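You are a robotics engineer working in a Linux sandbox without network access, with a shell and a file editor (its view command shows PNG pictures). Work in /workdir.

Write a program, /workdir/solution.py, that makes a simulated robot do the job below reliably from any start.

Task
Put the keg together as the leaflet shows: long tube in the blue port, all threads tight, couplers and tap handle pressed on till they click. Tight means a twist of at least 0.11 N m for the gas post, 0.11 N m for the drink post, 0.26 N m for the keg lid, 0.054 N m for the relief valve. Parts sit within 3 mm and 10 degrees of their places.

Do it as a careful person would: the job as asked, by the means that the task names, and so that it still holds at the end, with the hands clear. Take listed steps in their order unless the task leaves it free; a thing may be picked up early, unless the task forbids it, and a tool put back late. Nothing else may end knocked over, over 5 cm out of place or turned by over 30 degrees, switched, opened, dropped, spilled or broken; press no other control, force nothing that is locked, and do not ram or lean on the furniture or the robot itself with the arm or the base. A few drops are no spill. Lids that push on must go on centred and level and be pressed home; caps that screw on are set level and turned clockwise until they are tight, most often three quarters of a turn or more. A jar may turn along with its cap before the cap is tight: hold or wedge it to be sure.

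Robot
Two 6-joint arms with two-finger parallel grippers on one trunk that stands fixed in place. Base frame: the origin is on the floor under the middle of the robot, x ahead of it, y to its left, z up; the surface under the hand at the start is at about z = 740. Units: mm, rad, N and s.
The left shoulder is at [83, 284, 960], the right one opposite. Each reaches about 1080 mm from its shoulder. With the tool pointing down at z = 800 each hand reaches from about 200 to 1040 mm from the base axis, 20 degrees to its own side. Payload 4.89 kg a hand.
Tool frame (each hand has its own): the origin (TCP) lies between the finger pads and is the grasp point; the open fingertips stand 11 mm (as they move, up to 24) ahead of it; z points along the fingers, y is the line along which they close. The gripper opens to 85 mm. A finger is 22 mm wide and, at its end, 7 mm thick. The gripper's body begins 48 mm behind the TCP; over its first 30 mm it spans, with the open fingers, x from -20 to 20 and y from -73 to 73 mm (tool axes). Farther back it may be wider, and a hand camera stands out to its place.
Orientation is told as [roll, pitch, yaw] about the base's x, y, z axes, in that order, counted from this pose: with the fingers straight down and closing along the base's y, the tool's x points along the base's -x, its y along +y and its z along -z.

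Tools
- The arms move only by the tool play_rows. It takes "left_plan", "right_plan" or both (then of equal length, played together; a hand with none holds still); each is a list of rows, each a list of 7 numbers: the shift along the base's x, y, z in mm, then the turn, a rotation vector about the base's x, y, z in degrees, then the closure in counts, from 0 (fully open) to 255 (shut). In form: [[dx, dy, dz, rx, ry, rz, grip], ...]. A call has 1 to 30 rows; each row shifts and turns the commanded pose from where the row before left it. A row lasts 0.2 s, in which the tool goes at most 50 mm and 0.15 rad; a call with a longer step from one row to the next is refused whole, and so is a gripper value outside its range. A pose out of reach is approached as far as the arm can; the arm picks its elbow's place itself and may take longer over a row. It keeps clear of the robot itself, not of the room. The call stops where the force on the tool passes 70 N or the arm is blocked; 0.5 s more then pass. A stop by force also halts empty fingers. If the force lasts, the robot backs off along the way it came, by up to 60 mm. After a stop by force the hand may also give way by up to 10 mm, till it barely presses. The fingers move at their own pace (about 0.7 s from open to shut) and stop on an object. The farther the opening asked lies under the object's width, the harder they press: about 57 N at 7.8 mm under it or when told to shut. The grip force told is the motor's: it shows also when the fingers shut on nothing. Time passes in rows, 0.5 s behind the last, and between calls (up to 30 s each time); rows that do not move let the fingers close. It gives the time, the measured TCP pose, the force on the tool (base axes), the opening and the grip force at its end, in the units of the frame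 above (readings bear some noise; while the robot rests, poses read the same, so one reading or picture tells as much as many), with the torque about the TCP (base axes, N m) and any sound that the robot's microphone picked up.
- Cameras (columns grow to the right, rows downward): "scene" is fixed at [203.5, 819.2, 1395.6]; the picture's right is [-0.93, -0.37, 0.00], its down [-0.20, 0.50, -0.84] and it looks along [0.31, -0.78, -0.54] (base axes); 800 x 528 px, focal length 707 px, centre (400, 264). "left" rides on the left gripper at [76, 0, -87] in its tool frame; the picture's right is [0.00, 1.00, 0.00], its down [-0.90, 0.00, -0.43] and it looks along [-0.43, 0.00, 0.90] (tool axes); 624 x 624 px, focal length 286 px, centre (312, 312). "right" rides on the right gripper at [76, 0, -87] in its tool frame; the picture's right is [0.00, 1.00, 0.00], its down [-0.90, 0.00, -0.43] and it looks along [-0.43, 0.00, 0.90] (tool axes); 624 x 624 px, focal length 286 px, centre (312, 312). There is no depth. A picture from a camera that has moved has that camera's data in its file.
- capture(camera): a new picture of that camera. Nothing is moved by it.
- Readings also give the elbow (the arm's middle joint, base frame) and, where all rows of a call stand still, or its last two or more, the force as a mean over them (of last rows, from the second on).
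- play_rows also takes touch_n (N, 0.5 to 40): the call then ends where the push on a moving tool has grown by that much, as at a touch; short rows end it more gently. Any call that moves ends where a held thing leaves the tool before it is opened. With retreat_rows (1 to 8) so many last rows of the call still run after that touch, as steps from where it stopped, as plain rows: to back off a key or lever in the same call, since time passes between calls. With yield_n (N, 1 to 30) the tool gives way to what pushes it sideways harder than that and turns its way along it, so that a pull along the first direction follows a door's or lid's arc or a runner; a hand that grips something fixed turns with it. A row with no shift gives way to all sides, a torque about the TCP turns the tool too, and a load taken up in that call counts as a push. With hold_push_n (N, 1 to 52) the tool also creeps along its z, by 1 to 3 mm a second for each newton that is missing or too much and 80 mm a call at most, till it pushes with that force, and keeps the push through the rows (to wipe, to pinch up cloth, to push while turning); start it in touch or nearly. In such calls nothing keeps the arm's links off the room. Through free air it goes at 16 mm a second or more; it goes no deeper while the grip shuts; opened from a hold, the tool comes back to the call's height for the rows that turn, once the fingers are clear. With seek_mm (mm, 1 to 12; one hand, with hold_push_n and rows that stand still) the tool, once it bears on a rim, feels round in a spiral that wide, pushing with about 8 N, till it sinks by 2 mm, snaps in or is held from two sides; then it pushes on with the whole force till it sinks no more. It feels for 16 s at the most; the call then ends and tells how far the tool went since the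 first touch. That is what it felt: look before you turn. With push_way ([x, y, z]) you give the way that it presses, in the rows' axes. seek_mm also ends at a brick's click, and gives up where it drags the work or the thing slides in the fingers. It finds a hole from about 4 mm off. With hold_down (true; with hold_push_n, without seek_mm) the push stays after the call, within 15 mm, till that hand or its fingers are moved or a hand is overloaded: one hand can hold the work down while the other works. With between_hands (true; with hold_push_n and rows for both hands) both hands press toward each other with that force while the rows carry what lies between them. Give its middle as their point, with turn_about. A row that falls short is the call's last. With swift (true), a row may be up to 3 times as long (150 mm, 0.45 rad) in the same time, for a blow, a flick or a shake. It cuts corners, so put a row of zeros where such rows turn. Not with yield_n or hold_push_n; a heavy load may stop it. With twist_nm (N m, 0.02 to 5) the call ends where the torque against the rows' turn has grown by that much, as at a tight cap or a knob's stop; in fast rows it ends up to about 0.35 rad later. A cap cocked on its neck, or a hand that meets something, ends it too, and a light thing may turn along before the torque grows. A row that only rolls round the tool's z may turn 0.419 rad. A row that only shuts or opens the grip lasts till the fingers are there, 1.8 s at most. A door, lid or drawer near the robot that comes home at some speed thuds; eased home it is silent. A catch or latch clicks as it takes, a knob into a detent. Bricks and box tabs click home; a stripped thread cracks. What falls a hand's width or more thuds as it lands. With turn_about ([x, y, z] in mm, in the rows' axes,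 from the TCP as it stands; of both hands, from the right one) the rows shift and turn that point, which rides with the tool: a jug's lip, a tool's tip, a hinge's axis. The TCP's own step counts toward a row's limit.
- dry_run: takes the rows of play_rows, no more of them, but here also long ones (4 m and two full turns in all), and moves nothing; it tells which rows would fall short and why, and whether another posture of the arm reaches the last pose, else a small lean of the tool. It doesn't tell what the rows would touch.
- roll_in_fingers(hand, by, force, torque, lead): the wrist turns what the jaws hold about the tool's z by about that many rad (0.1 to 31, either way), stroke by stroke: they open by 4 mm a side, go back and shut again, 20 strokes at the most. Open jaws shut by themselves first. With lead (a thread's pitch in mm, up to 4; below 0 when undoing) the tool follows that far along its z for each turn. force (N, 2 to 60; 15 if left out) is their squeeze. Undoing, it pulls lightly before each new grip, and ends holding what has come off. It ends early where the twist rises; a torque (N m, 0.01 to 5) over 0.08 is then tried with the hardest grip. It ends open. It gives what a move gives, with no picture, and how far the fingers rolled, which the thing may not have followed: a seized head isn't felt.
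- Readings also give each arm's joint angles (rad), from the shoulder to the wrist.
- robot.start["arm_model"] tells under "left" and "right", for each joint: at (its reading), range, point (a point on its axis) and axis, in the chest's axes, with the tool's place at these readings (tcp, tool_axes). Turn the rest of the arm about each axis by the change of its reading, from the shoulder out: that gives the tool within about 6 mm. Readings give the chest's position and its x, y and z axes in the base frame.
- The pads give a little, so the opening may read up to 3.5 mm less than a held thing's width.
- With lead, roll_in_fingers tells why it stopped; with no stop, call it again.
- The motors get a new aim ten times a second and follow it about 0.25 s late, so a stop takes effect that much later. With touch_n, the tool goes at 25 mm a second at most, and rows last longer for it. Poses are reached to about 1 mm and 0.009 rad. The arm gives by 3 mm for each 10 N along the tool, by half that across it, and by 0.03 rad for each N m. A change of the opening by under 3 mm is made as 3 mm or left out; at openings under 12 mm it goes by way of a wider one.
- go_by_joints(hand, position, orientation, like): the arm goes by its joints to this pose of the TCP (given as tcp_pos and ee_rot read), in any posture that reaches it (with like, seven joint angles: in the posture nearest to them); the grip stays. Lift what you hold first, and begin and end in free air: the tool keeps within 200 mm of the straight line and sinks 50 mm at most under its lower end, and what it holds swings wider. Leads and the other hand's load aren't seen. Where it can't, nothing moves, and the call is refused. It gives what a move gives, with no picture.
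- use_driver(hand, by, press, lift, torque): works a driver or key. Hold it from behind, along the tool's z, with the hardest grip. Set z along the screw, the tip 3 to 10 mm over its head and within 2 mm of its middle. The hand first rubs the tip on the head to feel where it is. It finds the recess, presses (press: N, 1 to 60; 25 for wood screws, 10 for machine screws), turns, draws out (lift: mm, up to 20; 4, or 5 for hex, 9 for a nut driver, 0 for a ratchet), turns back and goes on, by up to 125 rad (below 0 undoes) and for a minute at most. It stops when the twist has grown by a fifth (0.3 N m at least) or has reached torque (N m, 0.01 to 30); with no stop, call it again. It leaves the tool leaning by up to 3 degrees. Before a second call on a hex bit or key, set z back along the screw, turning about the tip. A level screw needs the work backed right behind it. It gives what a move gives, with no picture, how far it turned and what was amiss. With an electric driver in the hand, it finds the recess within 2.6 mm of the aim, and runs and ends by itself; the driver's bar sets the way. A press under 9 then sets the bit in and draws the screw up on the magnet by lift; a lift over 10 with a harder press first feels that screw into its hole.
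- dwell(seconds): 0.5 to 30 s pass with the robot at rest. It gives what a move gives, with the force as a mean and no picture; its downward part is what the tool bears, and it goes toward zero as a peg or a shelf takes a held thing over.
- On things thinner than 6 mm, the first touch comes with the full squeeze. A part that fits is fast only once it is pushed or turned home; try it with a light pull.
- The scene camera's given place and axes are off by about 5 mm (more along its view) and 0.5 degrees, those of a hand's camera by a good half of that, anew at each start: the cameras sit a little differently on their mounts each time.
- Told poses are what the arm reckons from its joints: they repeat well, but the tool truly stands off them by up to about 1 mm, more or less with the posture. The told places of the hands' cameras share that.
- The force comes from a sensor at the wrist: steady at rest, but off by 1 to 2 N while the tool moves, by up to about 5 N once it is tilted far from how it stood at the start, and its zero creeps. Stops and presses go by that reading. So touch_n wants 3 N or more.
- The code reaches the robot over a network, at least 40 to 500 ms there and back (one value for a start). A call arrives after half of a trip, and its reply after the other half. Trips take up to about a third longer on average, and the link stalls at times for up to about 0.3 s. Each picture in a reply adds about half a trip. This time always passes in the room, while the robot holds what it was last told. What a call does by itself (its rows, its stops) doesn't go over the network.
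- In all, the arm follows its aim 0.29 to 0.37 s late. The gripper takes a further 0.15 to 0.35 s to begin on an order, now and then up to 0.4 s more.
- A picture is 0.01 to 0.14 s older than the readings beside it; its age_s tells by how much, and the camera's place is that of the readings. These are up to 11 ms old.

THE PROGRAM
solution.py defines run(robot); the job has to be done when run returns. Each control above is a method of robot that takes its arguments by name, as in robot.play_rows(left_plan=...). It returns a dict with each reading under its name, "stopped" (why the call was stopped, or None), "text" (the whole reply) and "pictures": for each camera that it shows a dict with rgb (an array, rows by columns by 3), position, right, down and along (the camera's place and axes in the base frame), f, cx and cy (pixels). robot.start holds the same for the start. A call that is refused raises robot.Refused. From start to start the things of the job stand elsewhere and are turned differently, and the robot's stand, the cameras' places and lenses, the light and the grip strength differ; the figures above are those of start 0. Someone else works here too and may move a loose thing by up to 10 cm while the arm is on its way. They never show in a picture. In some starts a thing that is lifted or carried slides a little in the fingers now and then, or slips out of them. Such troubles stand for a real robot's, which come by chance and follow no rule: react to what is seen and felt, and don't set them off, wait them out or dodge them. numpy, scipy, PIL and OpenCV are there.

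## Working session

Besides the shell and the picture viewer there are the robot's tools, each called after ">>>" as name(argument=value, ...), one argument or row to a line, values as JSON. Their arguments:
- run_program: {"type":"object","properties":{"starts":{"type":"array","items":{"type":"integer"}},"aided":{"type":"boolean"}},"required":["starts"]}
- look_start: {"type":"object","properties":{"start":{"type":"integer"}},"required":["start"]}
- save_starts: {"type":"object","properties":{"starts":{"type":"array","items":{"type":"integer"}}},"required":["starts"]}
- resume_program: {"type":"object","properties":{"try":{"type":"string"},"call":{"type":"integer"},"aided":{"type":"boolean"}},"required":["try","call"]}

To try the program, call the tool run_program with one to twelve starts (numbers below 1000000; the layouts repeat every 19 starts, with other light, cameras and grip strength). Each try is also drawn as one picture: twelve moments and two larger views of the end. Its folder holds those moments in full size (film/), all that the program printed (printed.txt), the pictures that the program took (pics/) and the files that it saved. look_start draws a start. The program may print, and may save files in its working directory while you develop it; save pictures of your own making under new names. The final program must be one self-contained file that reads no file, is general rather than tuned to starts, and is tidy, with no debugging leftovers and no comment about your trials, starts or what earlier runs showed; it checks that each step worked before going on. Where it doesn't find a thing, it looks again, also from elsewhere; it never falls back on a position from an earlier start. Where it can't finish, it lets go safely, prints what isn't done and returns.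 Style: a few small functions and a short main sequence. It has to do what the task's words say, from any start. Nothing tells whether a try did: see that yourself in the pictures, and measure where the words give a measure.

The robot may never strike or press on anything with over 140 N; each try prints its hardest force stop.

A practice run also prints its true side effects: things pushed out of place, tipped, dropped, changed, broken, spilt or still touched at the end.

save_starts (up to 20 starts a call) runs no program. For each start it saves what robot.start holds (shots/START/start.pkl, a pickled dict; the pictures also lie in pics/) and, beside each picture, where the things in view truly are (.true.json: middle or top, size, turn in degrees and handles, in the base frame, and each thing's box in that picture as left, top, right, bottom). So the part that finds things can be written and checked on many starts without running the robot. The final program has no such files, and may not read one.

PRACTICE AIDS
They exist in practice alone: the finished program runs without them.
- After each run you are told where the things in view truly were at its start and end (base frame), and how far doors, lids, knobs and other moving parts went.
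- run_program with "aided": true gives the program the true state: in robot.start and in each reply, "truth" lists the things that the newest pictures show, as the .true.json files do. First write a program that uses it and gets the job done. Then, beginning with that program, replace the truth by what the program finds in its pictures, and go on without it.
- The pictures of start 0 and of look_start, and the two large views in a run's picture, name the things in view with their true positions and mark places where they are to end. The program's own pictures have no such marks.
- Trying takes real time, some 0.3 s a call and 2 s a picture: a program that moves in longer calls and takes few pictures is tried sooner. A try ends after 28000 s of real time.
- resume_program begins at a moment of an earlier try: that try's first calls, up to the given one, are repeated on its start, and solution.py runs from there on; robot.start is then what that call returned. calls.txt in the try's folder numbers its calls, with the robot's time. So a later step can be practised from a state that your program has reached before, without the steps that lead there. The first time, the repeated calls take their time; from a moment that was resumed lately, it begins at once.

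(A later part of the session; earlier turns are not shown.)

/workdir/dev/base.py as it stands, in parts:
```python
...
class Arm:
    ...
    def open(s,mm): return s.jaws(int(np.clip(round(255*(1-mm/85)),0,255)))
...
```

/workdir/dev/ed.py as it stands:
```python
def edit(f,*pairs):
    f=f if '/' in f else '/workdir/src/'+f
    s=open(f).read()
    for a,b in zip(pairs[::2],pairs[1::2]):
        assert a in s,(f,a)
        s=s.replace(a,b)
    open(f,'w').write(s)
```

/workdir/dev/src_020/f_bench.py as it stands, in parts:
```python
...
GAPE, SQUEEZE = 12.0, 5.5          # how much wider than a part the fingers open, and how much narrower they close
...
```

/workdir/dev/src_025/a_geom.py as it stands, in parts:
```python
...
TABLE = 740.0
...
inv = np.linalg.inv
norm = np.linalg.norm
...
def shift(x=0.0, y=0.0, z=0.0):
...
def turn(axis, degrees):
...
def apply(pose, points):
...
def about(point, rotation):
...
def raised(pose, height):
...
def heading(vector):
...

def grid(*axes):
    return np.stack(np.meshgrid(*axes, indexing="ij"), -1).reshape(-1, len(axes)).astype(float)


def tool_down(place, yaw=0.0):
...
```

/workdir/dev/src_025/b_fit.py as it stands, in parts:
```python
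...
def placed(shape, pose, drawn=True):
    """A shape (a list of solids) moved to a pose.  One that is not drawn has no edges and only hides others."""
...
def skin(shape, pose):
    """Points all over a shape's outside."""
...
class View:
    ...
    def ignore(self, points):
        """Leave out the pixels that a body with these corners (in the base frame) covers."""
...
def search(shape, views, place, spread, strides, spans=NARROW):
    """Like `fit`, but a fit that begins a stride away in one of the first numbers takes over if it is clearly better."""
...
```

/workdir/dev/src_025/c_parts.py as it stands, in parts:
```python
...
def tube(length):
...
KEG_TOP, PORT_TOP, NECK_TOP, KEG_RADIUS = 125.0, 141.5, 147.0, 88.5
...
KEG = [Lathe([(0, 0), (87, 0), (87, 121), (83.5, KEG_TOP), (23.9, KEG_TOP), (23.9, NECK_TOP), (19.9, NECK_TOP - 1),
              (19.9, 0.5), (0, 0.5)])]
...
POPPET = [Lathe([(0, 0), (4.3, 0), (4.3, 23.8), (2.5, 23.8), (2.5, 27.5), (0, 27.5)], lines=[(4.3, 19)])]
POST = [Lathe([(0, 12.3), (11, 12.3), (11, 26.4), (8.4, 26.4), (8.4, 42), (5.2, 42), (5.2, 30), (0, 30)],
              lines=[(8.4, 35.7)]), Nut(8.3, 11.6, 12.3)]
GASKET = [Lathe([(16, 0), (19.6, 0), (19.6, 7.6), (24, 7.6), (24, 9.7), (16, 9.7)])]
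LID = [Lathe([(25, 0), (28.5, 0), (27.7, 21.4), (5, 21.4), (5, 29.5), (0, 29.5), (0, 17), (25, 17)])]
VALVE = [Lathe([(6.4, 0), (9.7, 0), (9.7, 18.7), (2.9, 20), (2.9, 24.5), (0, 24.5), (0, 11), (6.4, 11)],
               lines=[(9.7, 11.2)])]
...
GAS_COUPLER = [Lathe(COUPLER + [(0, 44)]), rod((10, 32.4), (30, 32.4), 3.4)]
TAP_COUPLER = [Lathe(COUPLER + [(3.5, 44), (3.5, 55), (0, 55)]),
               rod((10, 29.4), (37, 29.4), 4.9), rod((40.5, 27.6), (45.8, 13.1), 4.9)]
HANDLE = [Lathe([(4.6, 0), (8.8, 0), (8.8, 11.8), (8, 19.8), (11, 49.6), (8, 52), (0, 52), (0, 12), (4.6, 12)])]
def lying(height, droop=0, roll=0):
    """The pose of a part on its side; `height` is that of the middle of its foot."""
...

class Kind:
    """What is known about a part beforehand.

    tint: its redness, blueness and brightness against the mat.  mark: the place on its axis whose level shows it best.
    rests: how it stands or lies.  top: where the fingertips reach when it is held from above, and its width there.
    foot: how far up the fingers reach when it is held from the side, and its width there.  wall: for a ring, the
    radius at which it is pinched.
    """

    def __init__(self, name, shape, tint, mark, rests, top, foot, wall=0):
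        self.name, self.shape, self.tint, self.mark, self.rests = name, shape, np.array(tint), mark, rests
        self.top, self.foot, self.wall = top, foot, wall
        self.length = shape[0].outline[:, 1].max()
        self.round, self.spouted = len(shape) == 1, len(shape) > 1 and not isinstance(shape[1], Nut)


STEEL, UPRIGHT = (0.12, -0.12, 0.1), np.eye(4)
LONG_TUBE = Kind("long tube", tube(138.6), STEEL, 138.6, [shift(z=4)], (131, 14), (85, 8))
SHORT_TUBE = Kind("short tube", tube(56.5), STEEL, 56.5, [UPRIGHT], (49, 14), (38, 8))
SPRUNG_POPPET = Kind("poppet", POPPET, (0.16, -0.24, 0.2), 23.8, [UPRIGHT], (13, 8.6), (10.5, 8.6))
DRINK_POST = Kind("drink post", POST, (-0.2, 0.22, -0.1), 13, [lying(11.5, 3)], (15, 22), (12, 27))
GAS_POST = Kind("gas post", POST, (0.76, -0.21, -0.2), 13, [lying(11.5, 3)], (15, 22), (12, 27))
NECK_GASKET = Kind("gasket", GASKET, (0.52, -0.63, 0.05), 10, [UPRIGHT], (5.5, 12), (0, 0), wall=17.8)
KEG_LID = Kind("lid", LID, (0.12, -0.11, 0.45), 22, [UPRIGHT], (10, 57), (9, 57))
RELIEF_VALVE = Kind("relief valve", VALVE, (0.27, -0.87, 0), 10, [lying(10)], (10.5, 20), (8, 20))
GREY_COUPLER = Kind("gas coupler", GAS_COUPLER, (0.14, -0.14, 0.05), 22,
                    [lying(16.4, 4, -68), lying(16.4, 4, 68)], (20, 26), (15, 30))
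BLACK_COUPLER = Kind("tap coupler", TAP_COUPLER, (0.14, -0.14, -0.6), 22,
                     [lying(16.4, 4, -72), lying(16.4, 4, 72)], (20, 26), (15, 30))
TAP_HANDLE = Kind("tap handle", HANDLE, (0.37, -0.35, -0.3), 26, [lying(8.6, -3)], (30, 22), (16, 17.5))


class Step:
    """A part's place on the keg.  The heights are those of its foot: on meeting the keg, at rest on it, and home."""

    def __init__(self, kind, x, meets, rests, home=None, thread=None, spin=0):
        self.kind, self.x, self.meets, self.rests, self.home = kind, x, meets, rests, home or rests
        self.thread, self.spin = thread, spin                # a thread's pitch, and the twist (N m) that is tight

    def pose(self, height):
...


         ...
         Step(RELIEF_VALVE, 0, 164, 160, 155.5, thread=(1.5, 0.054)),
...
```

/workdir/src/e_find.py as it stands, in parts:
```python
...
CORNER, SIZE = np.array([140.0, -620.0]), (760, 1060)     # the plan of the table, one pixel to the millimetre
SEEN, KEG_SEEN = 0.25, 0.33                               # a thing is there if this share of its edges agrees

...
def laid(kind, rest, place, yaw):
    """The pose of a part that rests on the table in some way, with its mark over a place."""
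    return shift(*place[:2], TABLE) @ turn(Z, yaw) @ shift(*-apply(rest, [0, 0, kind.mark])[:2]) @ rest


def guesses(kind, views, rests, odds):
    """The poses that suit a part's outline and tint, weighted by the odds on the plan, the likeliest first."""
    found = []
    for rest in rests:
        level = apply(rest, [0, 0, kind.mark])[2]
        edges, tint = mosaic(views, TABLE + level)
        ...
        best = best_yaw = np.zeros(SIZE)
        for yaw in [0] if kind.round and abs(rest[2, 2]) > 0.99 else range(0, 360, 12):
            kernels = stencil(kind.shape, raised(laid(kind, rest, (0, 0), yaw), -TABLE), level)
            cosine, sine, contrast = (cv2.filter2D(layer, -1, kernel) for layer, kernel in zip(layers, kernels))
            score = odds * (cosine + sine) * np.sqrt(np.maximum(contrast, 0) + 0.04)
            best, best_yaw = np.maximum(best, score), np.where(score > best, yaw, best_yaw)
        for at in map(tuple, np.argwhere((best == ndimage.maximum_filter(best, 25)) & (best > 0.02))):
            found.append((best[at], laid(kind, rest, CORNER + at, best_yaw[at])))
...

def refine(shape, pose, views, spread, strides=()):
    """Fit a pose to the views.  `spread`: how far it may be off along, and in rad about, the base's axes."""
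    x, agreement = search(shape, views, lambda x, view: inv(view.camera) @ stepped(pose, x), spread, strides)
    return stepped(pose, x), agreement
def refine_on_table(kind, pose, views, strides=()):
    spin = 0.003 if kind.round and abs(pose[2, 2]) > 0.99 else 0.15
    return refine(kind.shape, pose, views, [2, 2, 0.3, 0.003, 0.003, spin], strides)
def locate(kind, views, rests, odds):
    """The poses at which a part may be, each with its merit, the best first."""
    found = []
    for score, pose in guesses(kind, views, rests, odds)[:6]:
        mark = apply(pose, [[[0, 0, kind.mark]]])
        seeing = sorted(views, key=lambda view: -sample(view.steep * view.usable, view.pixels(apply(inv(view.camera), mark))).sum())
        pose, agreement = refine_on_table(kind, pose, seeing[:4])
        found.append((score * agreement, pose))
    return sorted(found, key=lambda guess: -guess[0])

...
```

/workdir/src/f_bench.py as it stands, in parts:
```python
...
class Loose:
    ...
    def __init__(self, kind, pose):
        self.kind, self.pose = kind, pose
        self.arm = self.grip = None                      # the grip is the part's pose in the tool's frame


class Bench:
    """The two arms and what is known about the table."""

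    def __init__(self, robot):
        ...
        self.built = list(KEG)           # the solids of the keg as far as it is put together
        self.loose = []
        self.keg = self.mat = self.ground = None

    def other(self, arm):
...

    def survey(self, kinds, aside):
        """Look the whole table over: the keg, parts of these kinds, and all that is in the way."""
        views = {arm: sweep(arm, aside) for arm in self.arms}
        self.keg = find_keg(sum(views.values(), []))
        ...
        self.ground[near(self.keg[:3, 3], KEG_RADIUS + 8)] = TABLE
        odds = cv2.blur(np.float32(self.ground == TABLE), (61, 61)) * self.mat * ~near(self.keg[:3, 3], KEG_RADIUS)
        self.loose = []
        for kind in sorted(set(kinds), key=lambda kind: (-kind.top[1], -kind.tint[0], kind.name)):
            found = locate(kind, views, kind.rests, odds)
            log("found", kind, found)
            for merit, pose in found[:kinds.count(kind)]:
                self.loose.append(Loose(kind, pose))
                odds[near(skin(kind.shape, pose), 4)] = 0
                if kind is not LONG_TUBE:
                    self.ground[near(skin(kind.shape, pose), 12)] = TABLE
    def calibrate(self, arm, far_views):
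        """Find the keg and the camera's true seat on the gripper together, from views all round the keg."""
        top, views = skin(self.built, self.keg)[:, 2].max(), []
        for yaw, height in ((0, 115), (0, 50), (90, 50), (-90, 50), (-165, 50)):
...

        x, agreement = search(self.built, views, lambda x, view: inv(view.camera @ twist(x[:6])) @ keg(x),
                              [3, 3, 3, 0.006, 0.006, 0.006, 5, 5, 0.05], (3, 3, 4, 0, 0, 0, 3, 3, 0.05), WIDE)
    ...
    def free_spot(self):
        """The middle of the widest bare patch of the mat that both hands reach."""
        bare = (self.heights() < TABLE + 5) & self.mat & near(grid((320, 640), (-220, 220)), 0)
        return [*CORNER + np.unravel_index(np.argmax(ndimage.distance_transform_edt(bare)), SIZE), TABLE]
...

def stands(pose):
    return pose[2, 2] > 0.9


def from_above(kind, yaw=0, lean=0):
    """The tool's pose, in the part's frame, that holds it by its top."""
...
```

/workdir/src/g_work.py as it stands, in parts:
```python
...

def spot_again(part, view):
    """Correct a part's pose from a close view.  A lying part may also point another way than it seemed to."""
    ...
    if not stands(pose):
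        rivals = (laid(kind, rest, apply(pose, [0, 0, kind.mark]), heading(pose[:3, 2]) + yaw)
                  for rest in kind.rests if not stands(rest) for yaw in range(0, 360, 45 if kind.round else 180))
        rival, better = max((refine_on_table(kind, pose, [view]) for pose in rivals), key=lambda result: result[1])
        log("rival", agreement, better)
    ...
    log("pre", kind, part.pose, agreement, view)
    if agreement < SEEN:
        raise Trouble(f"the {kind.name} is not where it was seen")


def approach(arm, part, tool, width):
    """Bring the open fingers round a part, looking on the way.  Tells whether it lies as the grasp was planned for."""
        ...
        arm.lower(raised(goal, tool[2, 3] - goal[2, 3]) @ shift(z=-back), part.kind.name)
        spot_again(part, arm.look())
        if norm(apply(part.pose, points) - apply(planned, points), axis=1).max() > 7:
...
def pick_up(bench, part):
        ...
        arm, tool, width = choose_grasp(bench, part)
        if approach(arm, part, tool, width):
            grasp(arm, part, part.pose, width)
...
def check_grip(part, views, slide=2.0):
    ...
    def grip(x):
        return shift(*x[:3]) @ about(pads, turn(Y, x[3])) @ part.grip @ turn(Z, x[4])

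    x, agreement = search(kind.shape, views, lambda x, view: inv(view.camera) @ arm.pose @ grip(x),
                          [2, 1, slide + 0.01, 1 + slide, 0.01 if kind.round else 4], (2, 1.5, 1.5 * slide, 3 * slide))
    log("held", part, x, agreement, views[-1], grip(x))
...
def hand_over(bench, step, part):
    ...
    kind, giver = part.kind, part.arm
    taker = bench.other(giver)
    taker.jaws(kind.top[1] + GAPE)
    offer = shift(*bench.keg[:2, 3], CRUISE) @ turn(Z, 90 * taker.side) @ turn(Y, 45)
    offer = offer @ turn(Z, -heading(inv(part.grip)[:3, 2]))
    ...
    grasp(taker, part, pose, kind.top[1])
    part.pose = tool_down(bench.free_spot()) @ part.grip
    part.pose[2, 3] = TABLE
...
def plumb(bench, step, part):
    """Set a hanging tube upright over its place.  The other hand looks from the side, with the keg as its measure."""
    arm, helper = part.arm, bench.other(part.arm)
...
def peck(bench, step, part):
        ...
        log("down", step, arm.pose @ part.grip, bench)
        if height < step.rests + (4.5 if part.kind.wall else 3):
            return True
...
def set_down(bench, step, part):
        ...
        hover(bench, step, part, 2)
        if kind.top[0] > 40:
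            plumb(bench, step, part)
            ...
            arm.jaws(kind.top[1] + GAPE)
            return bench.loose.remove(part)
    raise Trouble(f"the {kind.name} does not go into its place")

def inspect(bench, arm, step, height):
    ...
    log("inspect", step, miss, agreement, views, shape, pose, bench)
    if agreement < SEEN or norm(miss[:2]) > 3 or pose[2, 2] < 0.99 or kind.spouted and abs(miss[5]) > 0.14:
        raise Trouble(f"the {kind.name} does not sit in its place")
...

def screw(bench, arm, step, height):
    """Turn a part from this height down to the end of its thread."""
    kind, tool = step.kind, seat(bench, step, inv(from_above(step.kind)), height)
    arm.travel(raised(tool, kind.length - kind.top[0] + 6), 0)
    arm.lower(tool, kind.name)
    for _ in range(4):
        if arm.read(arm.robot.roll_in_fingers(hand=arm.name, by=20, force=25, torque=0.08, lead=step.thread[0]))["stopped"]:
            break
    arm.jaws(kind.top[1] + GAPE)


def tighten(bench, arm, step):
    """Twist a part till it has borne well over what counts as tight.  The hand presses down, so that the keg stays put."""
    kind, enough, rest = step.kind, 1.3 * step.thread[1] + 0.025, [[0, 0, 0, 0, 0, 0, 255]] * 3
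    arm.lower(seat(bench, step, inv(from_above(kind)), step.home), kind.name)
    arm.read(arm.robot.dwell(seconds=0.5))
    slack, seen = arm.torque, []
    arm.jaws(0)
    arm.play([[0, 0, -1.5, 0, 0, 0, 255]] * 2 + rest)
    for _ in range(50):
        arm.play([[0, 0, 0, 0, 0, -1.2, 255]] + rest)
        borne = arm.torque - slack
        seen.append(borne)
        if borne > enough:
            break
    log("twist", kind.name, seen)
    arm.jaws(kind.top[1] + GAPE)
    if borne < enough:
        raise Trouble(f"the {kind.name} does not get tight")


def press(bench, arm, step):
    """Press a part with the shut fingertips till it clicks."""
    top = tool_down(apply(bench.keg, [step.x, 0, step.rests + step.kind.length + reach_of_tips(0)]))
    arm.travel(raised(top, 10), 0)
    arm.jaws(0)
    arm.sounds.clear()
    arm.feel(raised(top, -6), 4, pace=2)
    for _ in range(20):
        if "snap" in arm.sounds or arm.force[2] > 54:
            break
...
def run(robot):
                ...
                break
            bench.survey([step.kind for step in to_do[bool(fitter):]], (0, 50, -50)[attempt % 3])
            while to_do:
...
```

```bash
cd /workdir/dev; grep -l "pre short tube 0.1" ../runs/*/log.txt; cat > /tmp/e.py <<'EOF'
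from ed import edit
s=open('/workdir/src/c_parts.py').read()
a=s.index('class Kind:'); b=s.index('class Step:')
s=s[:a]+'''class Kind:
    """What is known about a part beforehand.

    tint: its redness, blueness and brightness against the mat.  level: the height that shows it best when it stands.
    rests: how it is laid out; falls: how else it may come to rest.  top: how far down the fingertips reach when it is
    held from above, and its width there.  foot: how far up the fingers reach when it is held from the side, and its
    width there.  wall: for a ring, the radius at which it is pinched.  sway: by how many degrees it may swing sideways
    in the fingers; such a part hangs far out of them.
    """

    def __init__(self, name, shape, tint, level, rests, falls, top, foot=None, wall=0, sway=0):
        self.name, self.shape, self.tint, self.level = name, shape, np.array(tint), level
        self.rests, self.falls, self.top, self.foot, self.wall, self.sway = rests, falls, top, foot, wall, sway
        self.length = shape[0].outline[:, 1].max()
        self.round, self.spouted = len(shape) == 1, len(shape) > 1 and not isinstance(shape[1], Nut)

    def mark(self, pose):
        """The point on the part's axis by which it is sought."""
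        return apply(pose, [0, 0, self.level if stands(pose) else self.length / 2])


STEEL, UPRIGHT = (0.12, -0.12, 0.1), [np.eye(4)]
LONG_TUBE = Kind("long tube", tube(138.6), STEEL, 138.6, [shift(z=4)], [lying(4, -1.3)], (131, 14), (85, 8), sway=0.5)
SHORT_TUBE = Kind("short tube", tube(56.5), STEEL, 56.5, UPRIGHT, [lying(4, -3.6)], (49, 14), (38, 8), sway=0.5)
SPRUNG_POPPET = Kind("poppet", POPPET, (0.16, -0.24, 0.2), 23.8, UPRIGHT, [lying(4.3)], (13, 8.6), (10.5, 8.6))
DRINK_POST = Kind("drink post", POST, (-0.2, 0.22, -0.1), 26.4, [lying(11.5, 3)], UPRIGHT, (15, 22), (12, 27))
GAS_POST = Kind("gas post", POST, (0.76, -0.21, -0.2), 26.4, [lying(11.5, 3)], UPRIGHT, (15, 22), (12, 27))
NECK_GASKET = Kind("gasket", GASKET, (0.52, -0.63, 0.05), 10, UPRIGHT, [], (5.5, 12), wall=17.8)
KEG_LID = Kind("lid", LID, (0.12, -0.11, 0.45), 22, UPRIGHT, [], (10, 57))
RELIEF_VALVE = Kind("relief valve", VALVE, (0.27, -0.87, 0), 19, [lying(10)], UPRIGHT, (10.5, 20), (8, 20))
GREY_COUPLER = Kind("gas coupler", GAS_COUPLER, (0.14, -0.14, 0.05), 38,
                    [lying(16.4, 4, -68), lying(16.4, 4, 68)], UPRIGHT, (20, 26), (15, 30))
BLACK_COUPLER = Kind("tap coupler", TAP_COUPLER, (0.14, -0.14, -0.6), 36,
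                     [lying(16.4, 4, -72), lying(16.4, 4, 72)], UPRIGHT, (20, 26), (15, 30))
TAP_HANDLE = Kind("tap handle", HANDLE, (0.37, -0.35, -0.3), 50, [lying(8.6, -3)], UPRIGHT, (30, 22), (16, 17.5), sway=3)


'''+s[b:]
open('/workdir/src/c_parts.py','w').write(s)
edit('a_geom.py','''def grid(''','''def stands(pose):
    return pose[2, 2] > 0.9


def grid(''')
edit('f_bench.py','''def stands(pose):
    return pose[2, 2] > 0.9


''','',
'''    def survey(self, kinds, aside):
        """Look the whole table over: the keg, parts of these kinds, and all that is in the way."""
        views = {arm: sweep(arm, aside) for arm in self.arms}''',
'''    def survey(self, kinds, attempt):
        """Look the whole table over: the keg, parts of these kinds, and all that is in the way.

        After the first attempt the views are taken from other places, and parts may have fallen.
        """
        views = {arm: sweep(arm, (0, 50, -50)[attempt % 3]) for arm in self.arms}''',
'''        odds = cv2.blur(np.float32(self.ground == TABLE), (61, 61)) * self.mat * ~near(self.keg[:3, 3], KEG_RADIUS)
''','''        away = norm(np.indices(SIZE).T + CORNER - self.keg[:2, 3], axis=2).T
        odds = cv2.blur(np.float32(self.ground == TABLE), (61, 61)) * self.mat * (away > KEG_RADIUS) * np.exp(-(away / 440) ** 6)
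''',
'''locate(kind, views, kind.rests, odds)''','''locate(kind, views, kind.rests + (kind.falls if attempt else []), odds)''',
'''                if kind is not LONG_TUBE:''','''                if not (kind is LONG_TUBE and stands(pose)):''',
)
edit('e_find.py',
'''shift(*-apply(rest, [0, 0, kind.mark])[:2])''','''shift(*-kind.mark(rest)[:2])''',
'''level = apply(rest, [0, 0, kind.mark])[2]''','''level = kind.mark(rest)[2]''',
'''[0] if kind.round and abs(rest[2, 2]) > 0.99 else range(0, 360, 12):''','''[0] if kind.round and stands(rest) else range(0, 360, min(12, int(600 / kind.length))):''',
'''kind.round and abs(pose[2, 2]) > 0.99''','''kind.round and stands(pose)''',
'''mark = apply(pose, [[[0, 0, kind.mark]]])''','''mark = kind.mark(pose)[None, None]''')
edit('g_work.py',
'''laid(kind, rest, apply(pose, [0, 0, kind.mark]), heading(pose[:3, 2]) + yaw)
                  for rest in kind.rests if not stands(rest) for yaw in range(0, 360, 45 if kind.round else 180))''',
'''laid(kind, rest, kind.mark(pose), heading(pose[:3, 2]) + yaw) for rest in kind.rests + kind.falls
                  if not stands(rest) for yaw in range(0, 360, 45 if kind.round else 180))''',
'''about(pads, turn(Y, x[3])) @ part.grip @ turn(Z, x[4])''','''about(pads, turn(Y, x[3]) @ turn(X, x[4])) @ part.grip @ turn(Z, x[5])''',
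'''[2, 1, slide + 0.01, 1 + slide, 0.01 if kind.round else 4], (2, 1.5, 1.5 * slide, 3 * slide))''',
'''[2, 1, slide + 0.01, 1 + slide, kind.sway + 0.01, 0.01 if kind.round else 4],
                          (2, 1.5, 1.5 * slide, 3 * slide, kind.sway))''',
'''        if kind.top[0] > 40:''','''        if kind.sway:''',
'''Set a hanging tube upright''','''Set a part that hangs far out of the fingers upright''',
'''(4.5 if part.kind.wall else 3)''','''(4.5 if part.kind.wall or part.kind.sway else 3)''',
'''bench.survey([step.kind for step in to_do[bool(fitter):]], (0, 50, -50)[attempt % 3])''','''bench.survey([step.kind for step in to_do[bool(fitter):]], attempt)''')
EOF
PYTHONPATH=. python3 /tmp/e.py
cat > v7.py <<'EOF'
import os; os.environ['OMP_NUM_THREADS']=os.environ['OPENBLAS_NUM_THREADS']='1'
from util import *
import cv2,resource; cv2.setNumThreads(1)
g=load(); globals().update(g); NAMES={'long tube':'long dip tube','short tube':'short gas tube','poppet':'sprung poppet','gasket':'neck gasket','lid':'keg lid'}
for run in sys.argv[1:]:
    t=time.time(); V,T,cal=shots(g,run); far=[study(v) for v in list(V.values())[:20]]; keg=cal['left'][1]; del V
    for v in far: v.ignore(skin(KEG[:1],keg))
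    mat,ground=carve(far,keg); ground[near(keg[:3,3],KEG_RADIUS+8)]=TABLE
    away = norm(np.indices(SIZE).T + CORNER - keg[:2, 3], axis=2).T
    odds = cv2.blur(np.float32(ground == TABLE), (61, 61)) * mat * (away > KEG_RADIUS) * np.exp(-(away / 440) ** 6)
    kinds=[s.kind for s in STEPS]; print(run)
    for k in sorted(set(kinds), key=lambda kind: (-kind.top[1], -kind.tint[0], kind.name)):
        t=time.time(); f=locate(k,far,k.rests+k.falls,odds); n=kinds.count(k)
        print('  %-13s %2.0fs'%(k.name,time.time()-t),*['%.3f%s@%d'%(m,'S' if stands(p) else 'L',norm(k.mark(p)-k.mark(f[0][1]))) for m,p in f[:4]],flush=True)
        for m,p in f[:n]: odds[near(skin(k.shape,p),4)]=0
EOF
(python3 v7.py 024_start42 024_start43 024_start47 024_start50 > /tmp/a.txt &  python3 v7.py 024_start51 024_start52 024_start53 026_start5 > /tmp/b.txt; wait); paste /tmp/a.txt /tmp/b.txt | column -t -s$'\t'
```

```text
../runs/021_start40/log.txtbash: column: command not found
```

```bash
cd /workdir; paste /tmp/a.txt /tmp/b.txt
```

```text
024_start42	024_start51
  lid            2s 0.262S@0 0.010S@154 0.008S@145 0.006S@407	  lid            2s 0.246S@0 0.017S@277 0.010S@304 0.009S@218
  gas coupler   15s 0.081L@0 0.064L@0 0.024S@24 0.022S@24	  gas coupler   16s 0.125L@0 0.088L@0 0.040S@25 0.034S@24
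  tap coupler   20s 0.113L@0 0.079L@0 0.041S@29 0.020S@343	  tap coupler   20s 0.133L@0 0.094L@0 0.043S@27 0.030S@24
  gas post      12s 0.061L@0 0.040S@20 0.022L@324 0.022S@327	  gas post      11s 0.083L@0 0.039S@19 0.029L@17 0.025L@340
  tap handle     7s 0.198L@0 0.025L@326 0.019S@221 0.017S@42	  tap handle     7s 0.160L@0 0.028L@308 0.019S@358 0.018L@296
  drink post    10s 0.045L@0 0.018S@20 0.015S@494 0.009S@183	  drink post    10s 0.049L@0 0.021S@20 0.011S@340 0.008L@249
  relief valve   7s 0.081S@0 0.063L@9 0.018L@401 0.014L@465	  relief valve   7s 0.066S@0 0.060L@9 0.019S@490 0.017L@408
  long tube     16s 0.151S@0 0.025S@201 0.017S@384 0.015S@154	  long tube     16s 0.142S@0 0.026S@161 0.024S@161 0.020S@335
  short tube     7s 0.227S@0 0.023S@146 0.021S@231 0.021S@250	  short tube     7s 0.363S@0 0.030L@137 0.024L@174 0.023S@56
  gasket         2s 0.210S@0 0.009S@294 0.005S@411 0.004S@458	  gasket         2s 0.228S@0 0.012S@363 0.010S@326 0.006S@530
  poppet         7s 0.202S@0 0.160S@290 0.020L@91 0.018L@68	  poppet         7s 0.193S@0 0.174S@256 0.020L@258 0.019L@171
024_start43	024_start52
  lid            2s 0.151S@0 0.009S@240 0.008S@435 0.008S@203	  lid            2s 0.184S@0 0.011S@177 0.008S@287 0.008S@76
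  gas coupler   15s 0.065L@0 0.050L@0 0.019S@25 0.019L@331	  gas coupler   15s 0.079L@0 0.059L@0 0.023S@24 0.019L@229
  tap coupler   20s 0.112L@0 0.075L@0 0.033S@27 0.018S@24	  tap coupler   20s 0.076L@0 0.053L@0 0.033S@27 0.016S@285
  gas post      11s 0.031S@0 0.029L@18 0.022S@519 0.018L@516	  gas post      11s 0.075L@0 0.034S@20 0.018S@467 0.015L@474
  tap handle     7s 0.150L@0 0.019L@135 0.013S@42 0.011L@412	  tap handle     6s 0.133L@0 0.020L@398 0.017S@488 0.016S@525
  drink post    11s 0.045L@0 0.022S@19 0.012S@504 0.007L@203	  drink post    11s 0.063L@0 0.029S@19 0.014S@392 0.010L@345
  relief valve   7s 0.079S@0 0.062L@9 0.013S@454 0.012S@487	  relief valve   7s 0.069S@0 0.044L@9 0.016L@510 0.014S@468
  long tube     17s 0.106S@0 0.015S@55 0.012S@255 0.011S@212	  long tube     16s 0.125S@0 0.040S@308 0.033S@110 0.020S@275
  short tube     7s 0.204S@0 0.024L@445 0.021S@304 0.017S@291	  short tube     7s 0.295S@0 0.022L@413 0.021L@428 0.018L@92
  gasket         2s 0.180S@0 0.007S@353 0.005S@347 0.004S@426	  gasket         2s 0.241S@0 0.010S@383 0.006S@286 0.005S@342
  poppet         7s 0.132S@0 0.128S@46 0.021S@183 0.018L@241	  poppet         7s 0.198S@0 0.181S@359 0.018L@398 0.016L@107
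024_start47	024_start53
  lid            2s 0.255S@0 0.009S@318 0.009S@439 0.006S@455	  lid            2s 0.329S@0 0.013S@128 0.012S@181 0.010S@113
  gas coupler   14s 0.092L@0 0.072L@0 0.031S@25 0.029L@283	  gas coupler   14s 0.104L@0 0.085L@0 0.029L@218 0.029L@216
  tap coupler   20s 0.120L@0 0.083L@0 0.046S@30 0.028S@22	  tap coupler   20s 0.142L@0 0.104L@0 0.046S@25 0.036S@23
  gas post      11s 0.082L@0 0.030S@20 0.026S@306 0.019L@303	  gas post      11s 0.081L@0 0.039S@20 0.025S@456 0.021L@447
  tap handle     7s 0.212L@0 0.022S@455 0.020L@444 0.019L@434	  tap handle     7s 0.189L@0 0.032S@40 0.019L@252 0.018S@357
  drink post    11s 0.069L@0 0.028S@23 0.013S@268 0.006S@402	  drink post    10s 0.065L@0 0.028S@21 0.014S@375 0.008L@276
  relief valve   7s 0.090L@0 0.081S@9 0.016L@331 0.012S@317	  relief valve   7s 0.091L@0 0.089S@9 0.014L@373 0.009S@375
  long tube     18s 0.132S@0 0.031S@126 0.014S@196 0.012S@155	  long tube     18s 0.131S@0 0.044S@252 0.025S@230 0.021S@282
  short tube     7s 0.336S@0 0.019L@434 0.018L@164 0.016L@340	  short tube     7s 0.321S@0 0.030L@355 0.019L@178 0.017S@237
  gasket         2s 0.293S@0 0.010S@450 0.005S@409 0.005S@429	  gasket         2s 0.173S@0 0.008S@145 0.007S@288 0.005S@229
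  poppet         7s 0.176S@0 0.174S@90 0.018S@364 0.018L@365	  poppet         7s 0.148S@0 0.123S@247 0.026L@365 0.023L@375
024_start50	026_start5
  lid            2s 0.252S@0 0.013S@110 0.010S@225 0.008S@82	  lid            2s 0.273S@0 0.012S@240 0.008S@434 0.008S@202
  gas coupler   15s 0.099L@0 0.077L@0 0.025L@128 0.022S@24	  gas coupler   15s 0.107L@0 0.086L@0 0.026S@25 0.024S@24
  tap coupler   20s 0.114L@0 0.088L@0 0.027S@25 0.027S@24	  tap coupler   21s 0.126L@0 0.088L@0 0.033S@28 0.021S@25
  gas post      12s 0.081L@0 0.029S@20 0.016S@333 0.014L@333	  gas post      11s 0.037S@0 0.029L@18 0.023S@520 0.018L@517
  tap handle     7s 0.142L@0 0.017L@142 0.017L@247 0.016S@77	  tap handle     7s 0.165L@0 0.015S@41 0.014S@327 0.014L@413
  drink post    11s 0.062L@0 0.029S@21 0.013S@338 0.010L@321	  drink post    12s 0.071L@0 0.028S@21 0.014S@506 0.007L@203
  relief valve   8s 0.081S@0 0.070L@9 0.016L@185 0.014L@313	  relief valve   7s 0.084S@0 0.083L@9 0.012L@445 0.012S@451
  long tube     17s 0.150S@0 0.016S@289 0.014S@162 0.013S@295	  long tube     18s 0.129S@0 0.013S@53 0.013S@253 0.012S@313
  short tube     8s 0.277S@0 0.025L@292 0.025L@107 0.016L@129	  short tube     8s 0.286S@0 0.032L@446 0.024S@304 0.023L@244
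  gasket         2s 0.218S@0 0.007S@265 0.006S@322 0.005S@280	  gasket         2s 0.208S@0 0.006S@354 0.005S@347 0.005S@430
  poppet         7s 0.191S@0 0.133S@449 0.019L@108 0.018L@480	  poppet         7s 0.165S@0 0.158S@46 0.025L@242 0.023L@169
```

```bash
cd /workdir/dev; cat > /tmp/e.py <<'EOF'
from ed import edit
edit('e_find.py',
'SEEN, KEG_SEEN = 0.25, 0.33','SEEN, KEG_SEEN = 0.28, 0.33',
'''            score = odds * (cosine + sine) * np.sqrt(np.maximum(contrast, 0) + 0.04)
''','''            score = odds * (cosine + sine) * np.sqrt(np.maximum(contrast, 0) + 0.04) * (0.5 if stands(rest) else 1)
''',
'''    """The poses that suit a part's outline and tint, weighted by the odds on the plan, the likeliest first."""''',
'''    """The poses that suit a part's outline and tint, weighted by the odds on the plan, the likeliest first.

    The round outline of a standing part is more easily matched by chance, and counts half.
    """''',
'(best > 0.02)','(best > 0.015)',
'''odds)[:6]:''','''odds)[:8]:''',
'''    """The poses at which a part may be, each with its merit, the best first."""''','''    """The poses at which a part may be, each with its merit."""''',
'''        found.append((score * agreement, pose))
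    return sorted(found, key=lambda guess: -guess[0])''','''        found.append((score * agreement, pose))
    return found''')
edit('f_bench.py',
'''        self.loose = []
        self.keg = self.mat = self.ground = None
''','''        self.seated = []                 # those of a part that is set on it but not yet known to be home
        self.fast = False                # whether that part has clicked or got tight
        self.loose, self.duds = [], []   # the parts on the table, and those that a closer look did not bear out
        self.keg = self.mat = self.ground = None
''',
'''            log("found", kind, found)
''','''            found.sort(key=lambda guess: -guess[0] * 0.3 ** sum(dud.resembles(kind, guess[1]) for dud in self.duds))
            log("found", kind, found)
''',
'''the tool's frame

''','''the tool's frame

    def resembles(self, kind, pose):
        return kind is self.kind and stands(pose) == stands(self.pose) and norm(kind.mark(pose) - kind.mark(self.pose)) < 15

''',
'''        top, views = skin(self.built, self.keg)[:, 2].max(), []''','''        shape, views = self.built + self.seated, []
        top = skin(shape, self.keg)[:, 2].max()''',
'''search(self.built, views, lambda''','''search(shape, views, lambda''',
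'''near(grid((320, 640), (-220, 220)), 0)''','''near(grid((330, 600), (-200, 200)), 0)''')
edit('g_work.py',
'''def spot_again(part, view):''','''def spot_again(bench, part, view):''',
'''    if agreement < SEEN:
        raise Trouble(f"the {kind.name} is not where''','''    if agreement < SEEN:
        bench.duds.append(Loose(kind, pose))
        raise Trouble(f"the {kind.name} is not where''',
'''max((refine_on_table(kind, pose, [view]) for pose in rivals)''','''max((refine_on_table(kind, rival, [view]) for rival in rivals)''',
'def approach(arm, part','def approach(bench, arm, part','spot_again(part, arm.look())','spot_again(bench, part, arm.look())','if approach(arm,','if approach(bench, arm,',
'''    taker = bench.other(giver)
''','''    taker, spot = bench.other(giver), bench.free_spot()
''',
'''shift(*bench.keg[:2, 3], CRUISE) @ turn(Z, 90''','''shift(*spot[:2], CRUISE) @ turn(Z, 90''',
'''tool_down(bench.free_spot()) @ part.grip''','''tool_down(spot) @ part.grip''',
'''            return bench.loose.remove(part)
''','''            bench.seated = placed(kind.shape, step.pose(step.rests), drawn=False)
            return bench.loose.remove(part)
''',
'''    if agreement < SEEN or norm(miss[:2])''','''    if agreement < SEEN and not bench.fast:
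        bench.seated = []
    if agreement < SEEN or norm(miss[:2])''')
s=open('/workdir/src/g_work.py').read()
s=s[:s.index('def screw(')]+'''def screw(bench, arm, step, height):
    """Turn a part from this height down its thread.  The lid stops short of the end, where it would take the keg along."""
    kind, pitch, tool = step.kind, step.thread[0], seat(bench, step, inv(from_above(step.kind)), height)
    arm.travel(raised(tool, kind.length - kind.top[0] + 6), 0)
    arm.lower(tool, kind.name)
    angle = 2 * np.pi * (height - step.home) / pitch + (-0.7 if kind is KEG_LID else 12)
    while angle > 0.3:
        reply = arm.read(arm.robot.roll_in_fingers(hand=arm.name, by=float(angle), force=25, torque=0.08, lead=pitch))
        angle = 0 if reply["stopped"] else angle - max(reply["fingers rolled"], 1)
    arm.jaws(kind.top[1] + GAPE)


def tighten(bench, arm, step):
    """Twist a part slowly; tells whether it has borne well over what counts as tight.  The hand presses the keg down."""
    kind, enough, rest = step.kind, 1.3 * step.thread[1] + 0.025, [[0, 0, 0, 0, 0, 0, 255]] * 3
    arm.lower(seat(bench, step, inv(from_above(kind)), step.home), kind.name)
    arm.read(arm.robot.dwell(seconds=0.5))
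    slack, seen = arm.torque, []
    arm.jaws(0)
    arm.play([[0, 0, -1.5, 0, 0, 0, 255]] * 2 + rest)
    for _ in range(70):
        arm.play([[0, 0, 0, 0, 0, -1.2, 255]] + rest)
        tight = arm.torque - slack > enough
        seen.append(arm.torque - slack)
        if tight:
            break
    log("twist", kind.name, len(seen), seen[-12:])
    arm.jaws(kind.top[1] + GAPE)
    return tight


def press(bench, arm, step):
    """Press a part with the shut fingertips; tells whether it clicked."""
    top = tool_down(apply(bench.keg, [step.x, 0, step.rests + step.kind.length + reach_of_tips(0)]))
    arm.travel(raised(top, 10), 0)
    arm.jaws(0)
    arm.sounds.clear()
    arm.feel(raised(top, -6), 4, pace=2)
    for _ in range(20):
        if "snap" in arm.sounds or arm.force[2] > 54:
            break
        arm.play([[0, 0, -0.75, 0, 0, 0, 255]] * 2 + [[0, 0, 0, 0, 0, 0, 255]] * 2)
    log("press", arm.force, arm.pose[2, 3] - top[2, 3])
    arm.move(raised(top, 15), pace=10)
    arm.jaws(step.kind.top[1] + GAPE)
    return "snap" in arm.sounds


def bring(bench, step):
    """Fetch a step's part and set it on the keg, unless it is there.  Gives the arm that is to go on with it."""
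    part = next((part for part in bench.loose if part.kind is step.kind), None)
    if bench.seated or part is None:
        return bench.arms[int(apply(bench.keg, [step.x, 0, 0])[1] < 0)]
    pick_up(bench, part)
    if not stands(part.pose):
        hand_over(bench, step, part)
    set_down(bench, step, part)
    return part.arm


def fasten(bench, arm, step):
    """Screw or press a part home, if it needs that, and see that it is there."""
    pose = inspect(bench, arm, step, step.home if bench.fast else step.rests)
    for tries_left in (3, 2, 1, 0):
        if bench.fast or step.home == step.rests:
            break
        if not tries_left:
            raise Trouble(f"the {step.kind.name} does not {'get tight' if step.thread else 'click'}")
        if step.thread:
            screw(bench, arm, step, np.clip(pose[2, 3], step.home, step.rests))
        bench.fast = (tighten if step.thread else press)(bench, arm, step)
        pose = inspect(bench, arm, step, step.home)
    if abs(pose[2, 3] - step.home) > 2.8:
        bench.fast = False
        raise Trouble(f"the {step.kind.name} is not home")
    bench.built += placed(step.kind.shape, shift(step.x, 0, step.home) @ turn(Z, heading(pose[:3, 0])))
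    bench.seated, bench.fast = [], False


def run(robot):
    bench, to_do = Bench(robot), list(STEPS)
    for attempt in range(ATTEMPTS + 1):
        try:
            let_go(bench)
            if not to_do or attempt == ATTEMPTS:
                break
            bench.survey([step.kind for step in to_do[bool(bench.seated):]], attempt)
            while to_do:
                fasten(bench, bring(bench, to_do[0]), to_do[0])
                to_do.pop(0)
        except (Trouble, robot.Refused) as trouble:
            print("Trouble:", trouble)
            log("trouble", str(trouble))
    print("Not done: " + ", ".join(step.kind.name for step in to_do) if to_do else "The keg is put together.")
'''
open('/workdir/src/g_work.py','w').write(s)
EOF
PYTHONPATH=. python3 /tmp/e.py
cat > /tmp/k.py <<'EOF'
import sys; sys.path.insert(0,'/workdir/dev')
from util import *
g=load(); globals().update(g)
S=pickle.load(open('/workdir/shots/0/start.pkl','rb'))
class Rb: start=S
arms=[Arm(Rb,n) for n in('left','right')]
print(np.round(arms[0].limits,2).tolist())
for kind in (DRINK_POST,GREY_COUPLER,BLACK_COUPLER,LONG_TUBE,TAP_HANDLE):
  bad=[]
  for rest in [r for r in kind.rests+kind.falls if not stands(r)]:
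    pose=laid(kind,rest,(400,0),20)
    for yaw,lean in itertools.product((0,180),(0,22,-22)):
        grip=inv(from_the_side(pose,kind.foot[0]-11,kind.foot[1],yaw,lean,0))@pose
        W=list(takings(kind,grip))
        if not W: continue
        for giver,taker in (arms,arms[::-1]):
            for spot in grid((330,465,600),(-200,0,200)):
                offer=shift(*spot,CRUISE)@turn(Z,90*taker.side)@turn(Y,45)@turn(Z,-heading(inv(grip)[:3,2]))
                a=giver.solve(offer@inv(grip)) is not None
                b=any(taker.solve(offer@w) is not None and taker.solve(offer@w@shift(z=-120)) is not None for w in W)
                if not(a and b): bad.append((yaw,lean,giver.name[0],*spot.astype(int).tolist(),a,b))
  print(kind.name,len(bad),bad[:12])
EOF
python3 /tmp/k.py
```

```text
[[-2.97, 2.97], [-1.66, 1.95], [0.03, 2.86], [-1.15, 4.76], [-2.97, 2.97], [-3.05, 3.05]]
drink post 0 []
gas coupler 0 []
tap coupler 0 []
long tube 0 []
tap handle 0 []
```

```bash
cd /workdir/dev; cat > /tmp/e.py <<'EOF'
from ed import edit
edit('f_bench.py',
'''            found.sort(key=lambda guess: -guess[0] * 0.3 ** sum(dud.resembles(kind, guess[1]) for dud in self.duds))
''','''            found = [(merit * 0.3 ** sum(dud.resembles(kind, pose) for dud in self.duds), pose) for merit, pose in found]
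            found = sorted((guess for guess in found if guess[0] > 0.012), key=lambda guess: -guess[0])
''','kind.mark(self.pose)) < 15','kind.mark(self.pose)) < 10')
EOF
PYTHONPATH=. python3 /tmp/e.py
cat > z_drop.py <<'EOF'

ATTEMPTS=22
_pick=pick_up; DROPPED=set(); RNG=np.random.default_rng(int(time.time()*1000)%1000)
_bring=bring
def bring(bench,step):
    if step not in DROPPED and step.kind in (LONG_TUBE,SPRUNG_POPPET,NECK_GASKET,RELIEF_VALVE,TAP_HANDLE) and not bench.seated:
        bench.park()
        try: inspect(bench,bench.arms[0],step,step.rests); say('FALSE POSITIVE')
        except Trouble: pass
    CUR[0]=step
    return _bring(bench,step)
CUR=[None]
def pick_up(bench,part):
    _pick(bench,part)
    if CUR[0] in DROPPED: return
    DROPPED.add(CUR[0])
    if RNG.random()<0.3 and part.kind not in (LONG_TUBE,NECK_GASKET): return
    a=part.arm; h=RNG.uniform(45,160); spot=bench.free_spot()
    p=a.pose.copy(); p[:2,3]=spot[:2]; p[2,3]+=h-30
    a.travel(p); a.jaws(a.width+14); RB[0].dwell(seconds=2); RB[0].capture(camera='scene'); PICS.pop()
    say('DROP',part.kind.name,round(h),np.round(spot),tr(part.kind,None,spot))
    raise Trouble('dropped')
EOF
./build.sh a-g dev/y_common.py dev/y2.py dev/z_drop.py
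```

```text
1308 solution.py
```

>>> run_program(
  starts=[9,10,11],
  aided=true,
)

```text
start 9: the program did not end by itself; ended at 4443 s after 2523 calls; force stops 0; side effects: none; picture: runs/027_start9/film.png
truly, at the start (base frame, mm): small keg middle [455.0, -45.0, 813.0], turned -90.0 degrees; short gas tube middle [662.0, 93.0, 769.0], turned 23.0 degrees; sprung poppet middle [290.0, 142.0, 753.0], turned 39.0 degrees; long dip tube middle [514.0, 134.0, 813.0], turned -97.0 degrees; sprung poppet middle [343.0, 67.0, 753.0], turned -23.0 degrees; neck gasket middle [486.0, -277.0, 745.0], turned 74.0 degrees; gas post middle [328.0, 7.0, 751.0], turned -29.0 degrees; gas coupler middle [581.0, -334.0, 753.0], turned -164.0 degrees; drink post middle [270.0, 91.0, 751.0], turned 165.0 degrees; tap coupler middle [623.0, -63.0, 750.0], turned 60.0 degrees; keg lid middle [255.0, -313.0, 755.0], turned -104.0 degrees; relief valve middle [344.0, -169.0, 750.0], turned 5.0 degrees; tap handle middle [409.0, -284.0, 750.0], turned 173.0 degrees; end panel middle [500.0, -386.0, 844.0], turned -90.0 degrees; end panel middle [500.0, -422.0, 844.0], turned -90.0 degrees; keg leaflet middle [803.0, -159.0, 873.0], turned -87.0 degrees
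truly, at the end (base frame, mm): small keg middle [455.0, -45.0, 813.0], turned -91.0 degrees; short gas tube middle [455.0, 16.0, 863.0], turned 7.0 degrees; sprung poppet middle [454.0, -107.0, 897.0], turned 42.0 degrees; sprung poppet middle [456.0, 16.0, 897.0], turned -177.0 degrees; neck gasket middle [486.0, -277.0, 745.0], turned 74.0 degrees; gas post middle [443.0, 69.0, 751.0], turned 139.0 degrees; gas coupler middle [581.0, -334.0, 753.0], turned -164.0 degrees; drink post middle [454.0, -107.0, 890.0], turned 72.0 degrees; tap coupler middle [623.0, -63.0, 750.0], turned 60.0 degrees; keg lid middle [255.0, -313.0, 755.0], turned -104.0 degrees; relief valve middle [344.0, -169.0, 750.0], turned 5.0 degrees; tap handle middle [409.0, -284.0, 750.0], turned 173.0 degrees; end panel middle [500.0, -422.0, 844.0], turned -90.0 degrees; side slat middle [440.0, -494.0, 771.0], turned 0.0 degrees; end panel middle [500.0, -386.0, 844.0], turned -90.0 degrees; small flask middle [330.0, 545.0, 781.0], turned -90.0 degrees
Trouble: dropped
Trouble: dropped
Trouble: dropped
Trouble: the fingers missed the poppet
Trouble: dropped
Trouble: dropped
Trouble: dropped
Trouble: there is no room for a hand at the gas post
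Trouble: there is no room for a hand at the gas post
Trouble: there is no room for a hand at the gas post
Trouble: there is no room for a hand at the gas post
Trouble: there is no room for a hand at the gas post
Trouble: there is no room for a hand at the gas post
Trouble: there is no room for a hand at the gas post
Trouble: there is no room for a hand at the gas post
Trouble: there is no room for a hand at the gas post
Trouble: there is no room for a hand at the gas post

start 10: the program ran to its end; ended at 4225 s after 2499 calls; force stops 0; side effects: none; picture: runs/027_start10/film.png
truly, at the start (base frame, mm): small keg middle [487.0, -36.0, 813.0], turned -90.0 degrees; short gas tube middle [428.0, -150.0, 769.0], turned -90.0 degrees; sprung poppet middle [330.0, 89.0, 753.0], turned 167.0 degrees; long dip tube middle [607.0, 116.0, 813.0], turned -97.0 degrees; sprung poppet middle [442.0, 178.0, 753.0], turned 36.0 degrees; neck gasket middle [662.0, -225.0, 745.0], turned 41.0 degrees; gas post middle [646.0, -43.0, 751.0], turned -128.0 degrees; gas coupler middle [539.0, -241.0, 753.0], turned -84.0 degrees; drink post middle [380.0, 155.0, 751.0], turned 89.0 degrees; tap coupler middle [453.0, -225.0, 750.0], turned 24.0 degrees; keg lid middle [344.0, -19.0, 755.0], turned -17.0 degrees; relief valve middle [648.0, -316.0, 750.0], turned 26.0 degrees; tap handle middle [497.0, -316.0, 750.0], turned 158.0 degrees; end panel middle [550.0, -386.0, 844.0], turned -90.0 degrees; end panel middle [550.0, -422.0, 844.0], turned -90.0 degrees; tube rack middle [534.0, 126.0, 757.0], turned -97.0 degrees
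truly, at the end (base frame, mm): small keg middle [487.0, -36.0, 813.0], turned -90.0 degrees; short gas tube middle [428.0, -150.0, 769.0], turned -90.0 degrees; sprung poppet middle [330.0, 89.0, 753.0], turned 167.0 degrees; sprung poppet middle [442.0, 178.0, 753.0], turned 36.0 degrees; neck gasket middle [662.0, -225.0, 745.0], turned 41.0 degrees; gas post middle [646.0, -43.0, 751.0], turned -128.0 degrees; gas coupler middle [539.0, -241.0, 753.0], turned -84.0 degrees; drink post middle [380.0, 155.0, 751.0], turned 89.0 degrees; tap coupler middle [453.0, -225.0, 750.0], turned 24.0 degrees; relief valve middle [648.0, -316.0, 750.0], turned 26.0 degrees; tap handle middle [497.0, -316.0, 750.0], turned 158.0 degrees; end panel middle [550.0, -422.0, 844.0], turned -90.0 degrees; side slat middle [490.0, -494.0, 771.0], turned 0.0 degrees; side slat middle [490.0, -458.0, 771.0], turned 0.0 degrees; end panel middle [550.0, -386.0, 844.0], turned -90.0 degrees; short divider middle [428.0, -422.0, 771.0], turned -90.0 degrees
Trouble: dropped
solution.py:356: RuntimeWarning: invalid value encountered in arcsin
  return 10.6 + 55 * (np.cos(np.arcsin(opening / 114.3 - 0.091)) - 0.757)
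Trouble: there is no room for a hand at the long tube
Trouble: there is no room for a hand at the long tube
Trouble: there is no room for a hand at the long tube
Trouble: there is no room for a hand at the long tube
Trouble: there is no room for a hand at the long tube
Trouble: there is no room for a hand at the long tube
Trouble: there is no room for a hand at the long tube
Trouble: there is no room for a hand at the long tube
Trouble: there is no room for a hand at the long tube
Trouble: there is no room for a hand at the long tube
Trouble: there is no room for a hand at the long tube
Trouble: there is no room for a hand at the long tube
Trouble: there is no room for a hand at the long tube
Trouble: there is no room for a hand at the long tube
Trouble: there is no room for a hand at the long tube
Trouble: there is no room for a hand at the long tube
Trouble: there is no room for a hand at the long tube
Trouble: there is no room for a hand at the long tube
Trouble: there is no room for a hand at the long tube
Trouble: there is no room for a hand at the long tube
Trouble: there is no room for a hand at the long tube
Not done: long tube, short tube, poppet, poppet, drink post, gas post, gasket, lid, relief valve, gas coupler, tap coupler, tap handle

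start 11: the program ran to its end; ended at 4236 s after 2237 calls; force stops 0; side effects: none; picture: runs/027_start11/film.png
truly, at the start (base frame, mm): small keg middle [443.0, 78.0, 813.0], turned -80.0 degrees; short gas tube middle [583.0, 48.0, 769.0], turned 48.0 degrees; sprung poppet middle [601.0, 211.0, 753.0], turned -167.0 degrees; long dip tube middle [473.0, 277.0, 813.0], turned -77.0 degrees; sprung poppet middle [590.0, -19.0, 753.0], turned 0.0 degrees; neck gasket middle [257.0, -68.0, 745.0], turned -121.0 degrees; gas post middle [544.0, 320.0, 751.0], turned -118.0 degrees; gas coupler middle [261.0, 22.0, 753.0], turned 169.0 degrees; drink post middle [406.0, 345.0, 751.0], turned 31.0 degrees; tap coupler middle [280.0, -166.0, 750.0], turned -92.0 degrees; keg lid middle [525.0, -95.0, 755.0], turned -36.0 degrees; relief valve middle [349.0, -126.0, 750.0], turned 161.0 degrees; tap handle middle [521.0, -176.0, 750.0], turned -142.0 degrees; end panel middle [450.0, -236.0, 844.0], turned -90.0 degrees; end panel middle [450.0, -272.0, 844.0], turned -90.0 degrees; keg leaflet middle [731.0, 134.0, 873.0], turned -93.0 degrees
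truly, at the end (base frame, mm): small keg middle [443.0, 78.0, 813.0], turned -80.0 degrees; short gas tube middle [583.0, 48.0, 769.0], turned 48.0 degrees; sprung poppet middle [601.0, 211.0, 753.0], turned -167.0 degrees; long dip tube middle [481.0, -33.0, 746.0], turned -49.0 degrees; sprung poppet middle [590.0, -19.0, 753.0], turned 0.0 degrees; neck gasket middle [257.0, -68.0, 745.0], turned -121.0 degrees; gas post middle [544.0, 320.0, 751.0], turned -118.0 degrees; gas coupler middle [261.0, 22.0, 753.0], turned 169.0 degrees; drink post middle [406.0, 345.0, 751.0], turned 31.0 degrees; tap coupler middle [280.0, -166.0, 750.0], turned -92.0 degrees; keg lid middle [525.0, -95.0, 755.0], turned -36.0 degrees; relief valve middle [349.0, -126.0, 750.0], turned 161.0 degrees; tap handle middle [521.0, -176.0, 750.0], turned -142.0 degrees; enamel tray middle [460.0, 555.0, 750.0], turned -90.0 degrees; carrier base middle [395.0, -505.0, 746.0], turned -90.0 degrees; flask funnel middle [280.0, 610.0, 768.0], turned -90.0 degrees
Trouble: dropped
solution.py:356: RuntimeWarning: invalid value encountered in arcsin
  return 10.6 + 55 * (np.cos(np.arcsin(opening / 114.3 - 0.091)) - 0.757)
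Trouble: there is no room for a hand at the long tube
Trouble: there is no room for a hand at the long tube
Trouble: there is no room for a hand at the long tube
Trouble: there is no room for a hand at the long tube
Trouble: there is no room for a hand at the long tube
Trouble: there is no room for a hand at the long tube
Trouble: there is no room for a hand at the long tube
Trouble: there is no room for a hand at the long tube
Trouble: there is no room for a hand at the long tube
Trouble: there is no room for a hand at the long tube
Trouble: there is no room for a hand at the long tube
Trouble: there is no room for a hand at the long tube
Trouble: there is no room for a hand at the long tube
Trouble: there is no room for a hand at the long tube
Trouble: there is no room for a hand at the long tube
Trouble: there is no room for a hand at the long tube
Trouble: there is no room for a hand at the long tube
Trouble: there is no room for a hand at the long tube
Trouble: there is no room for a hand at the long tube
Trouble: there is no room for a hand at the long tube
Trouble: there is no room for a hand at the long tube
Not done: long tube, short tube, poppet, poppet, drink post, gas post, gasket, lid, relief valve, gas coupler, tap coupler, tap handle
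```

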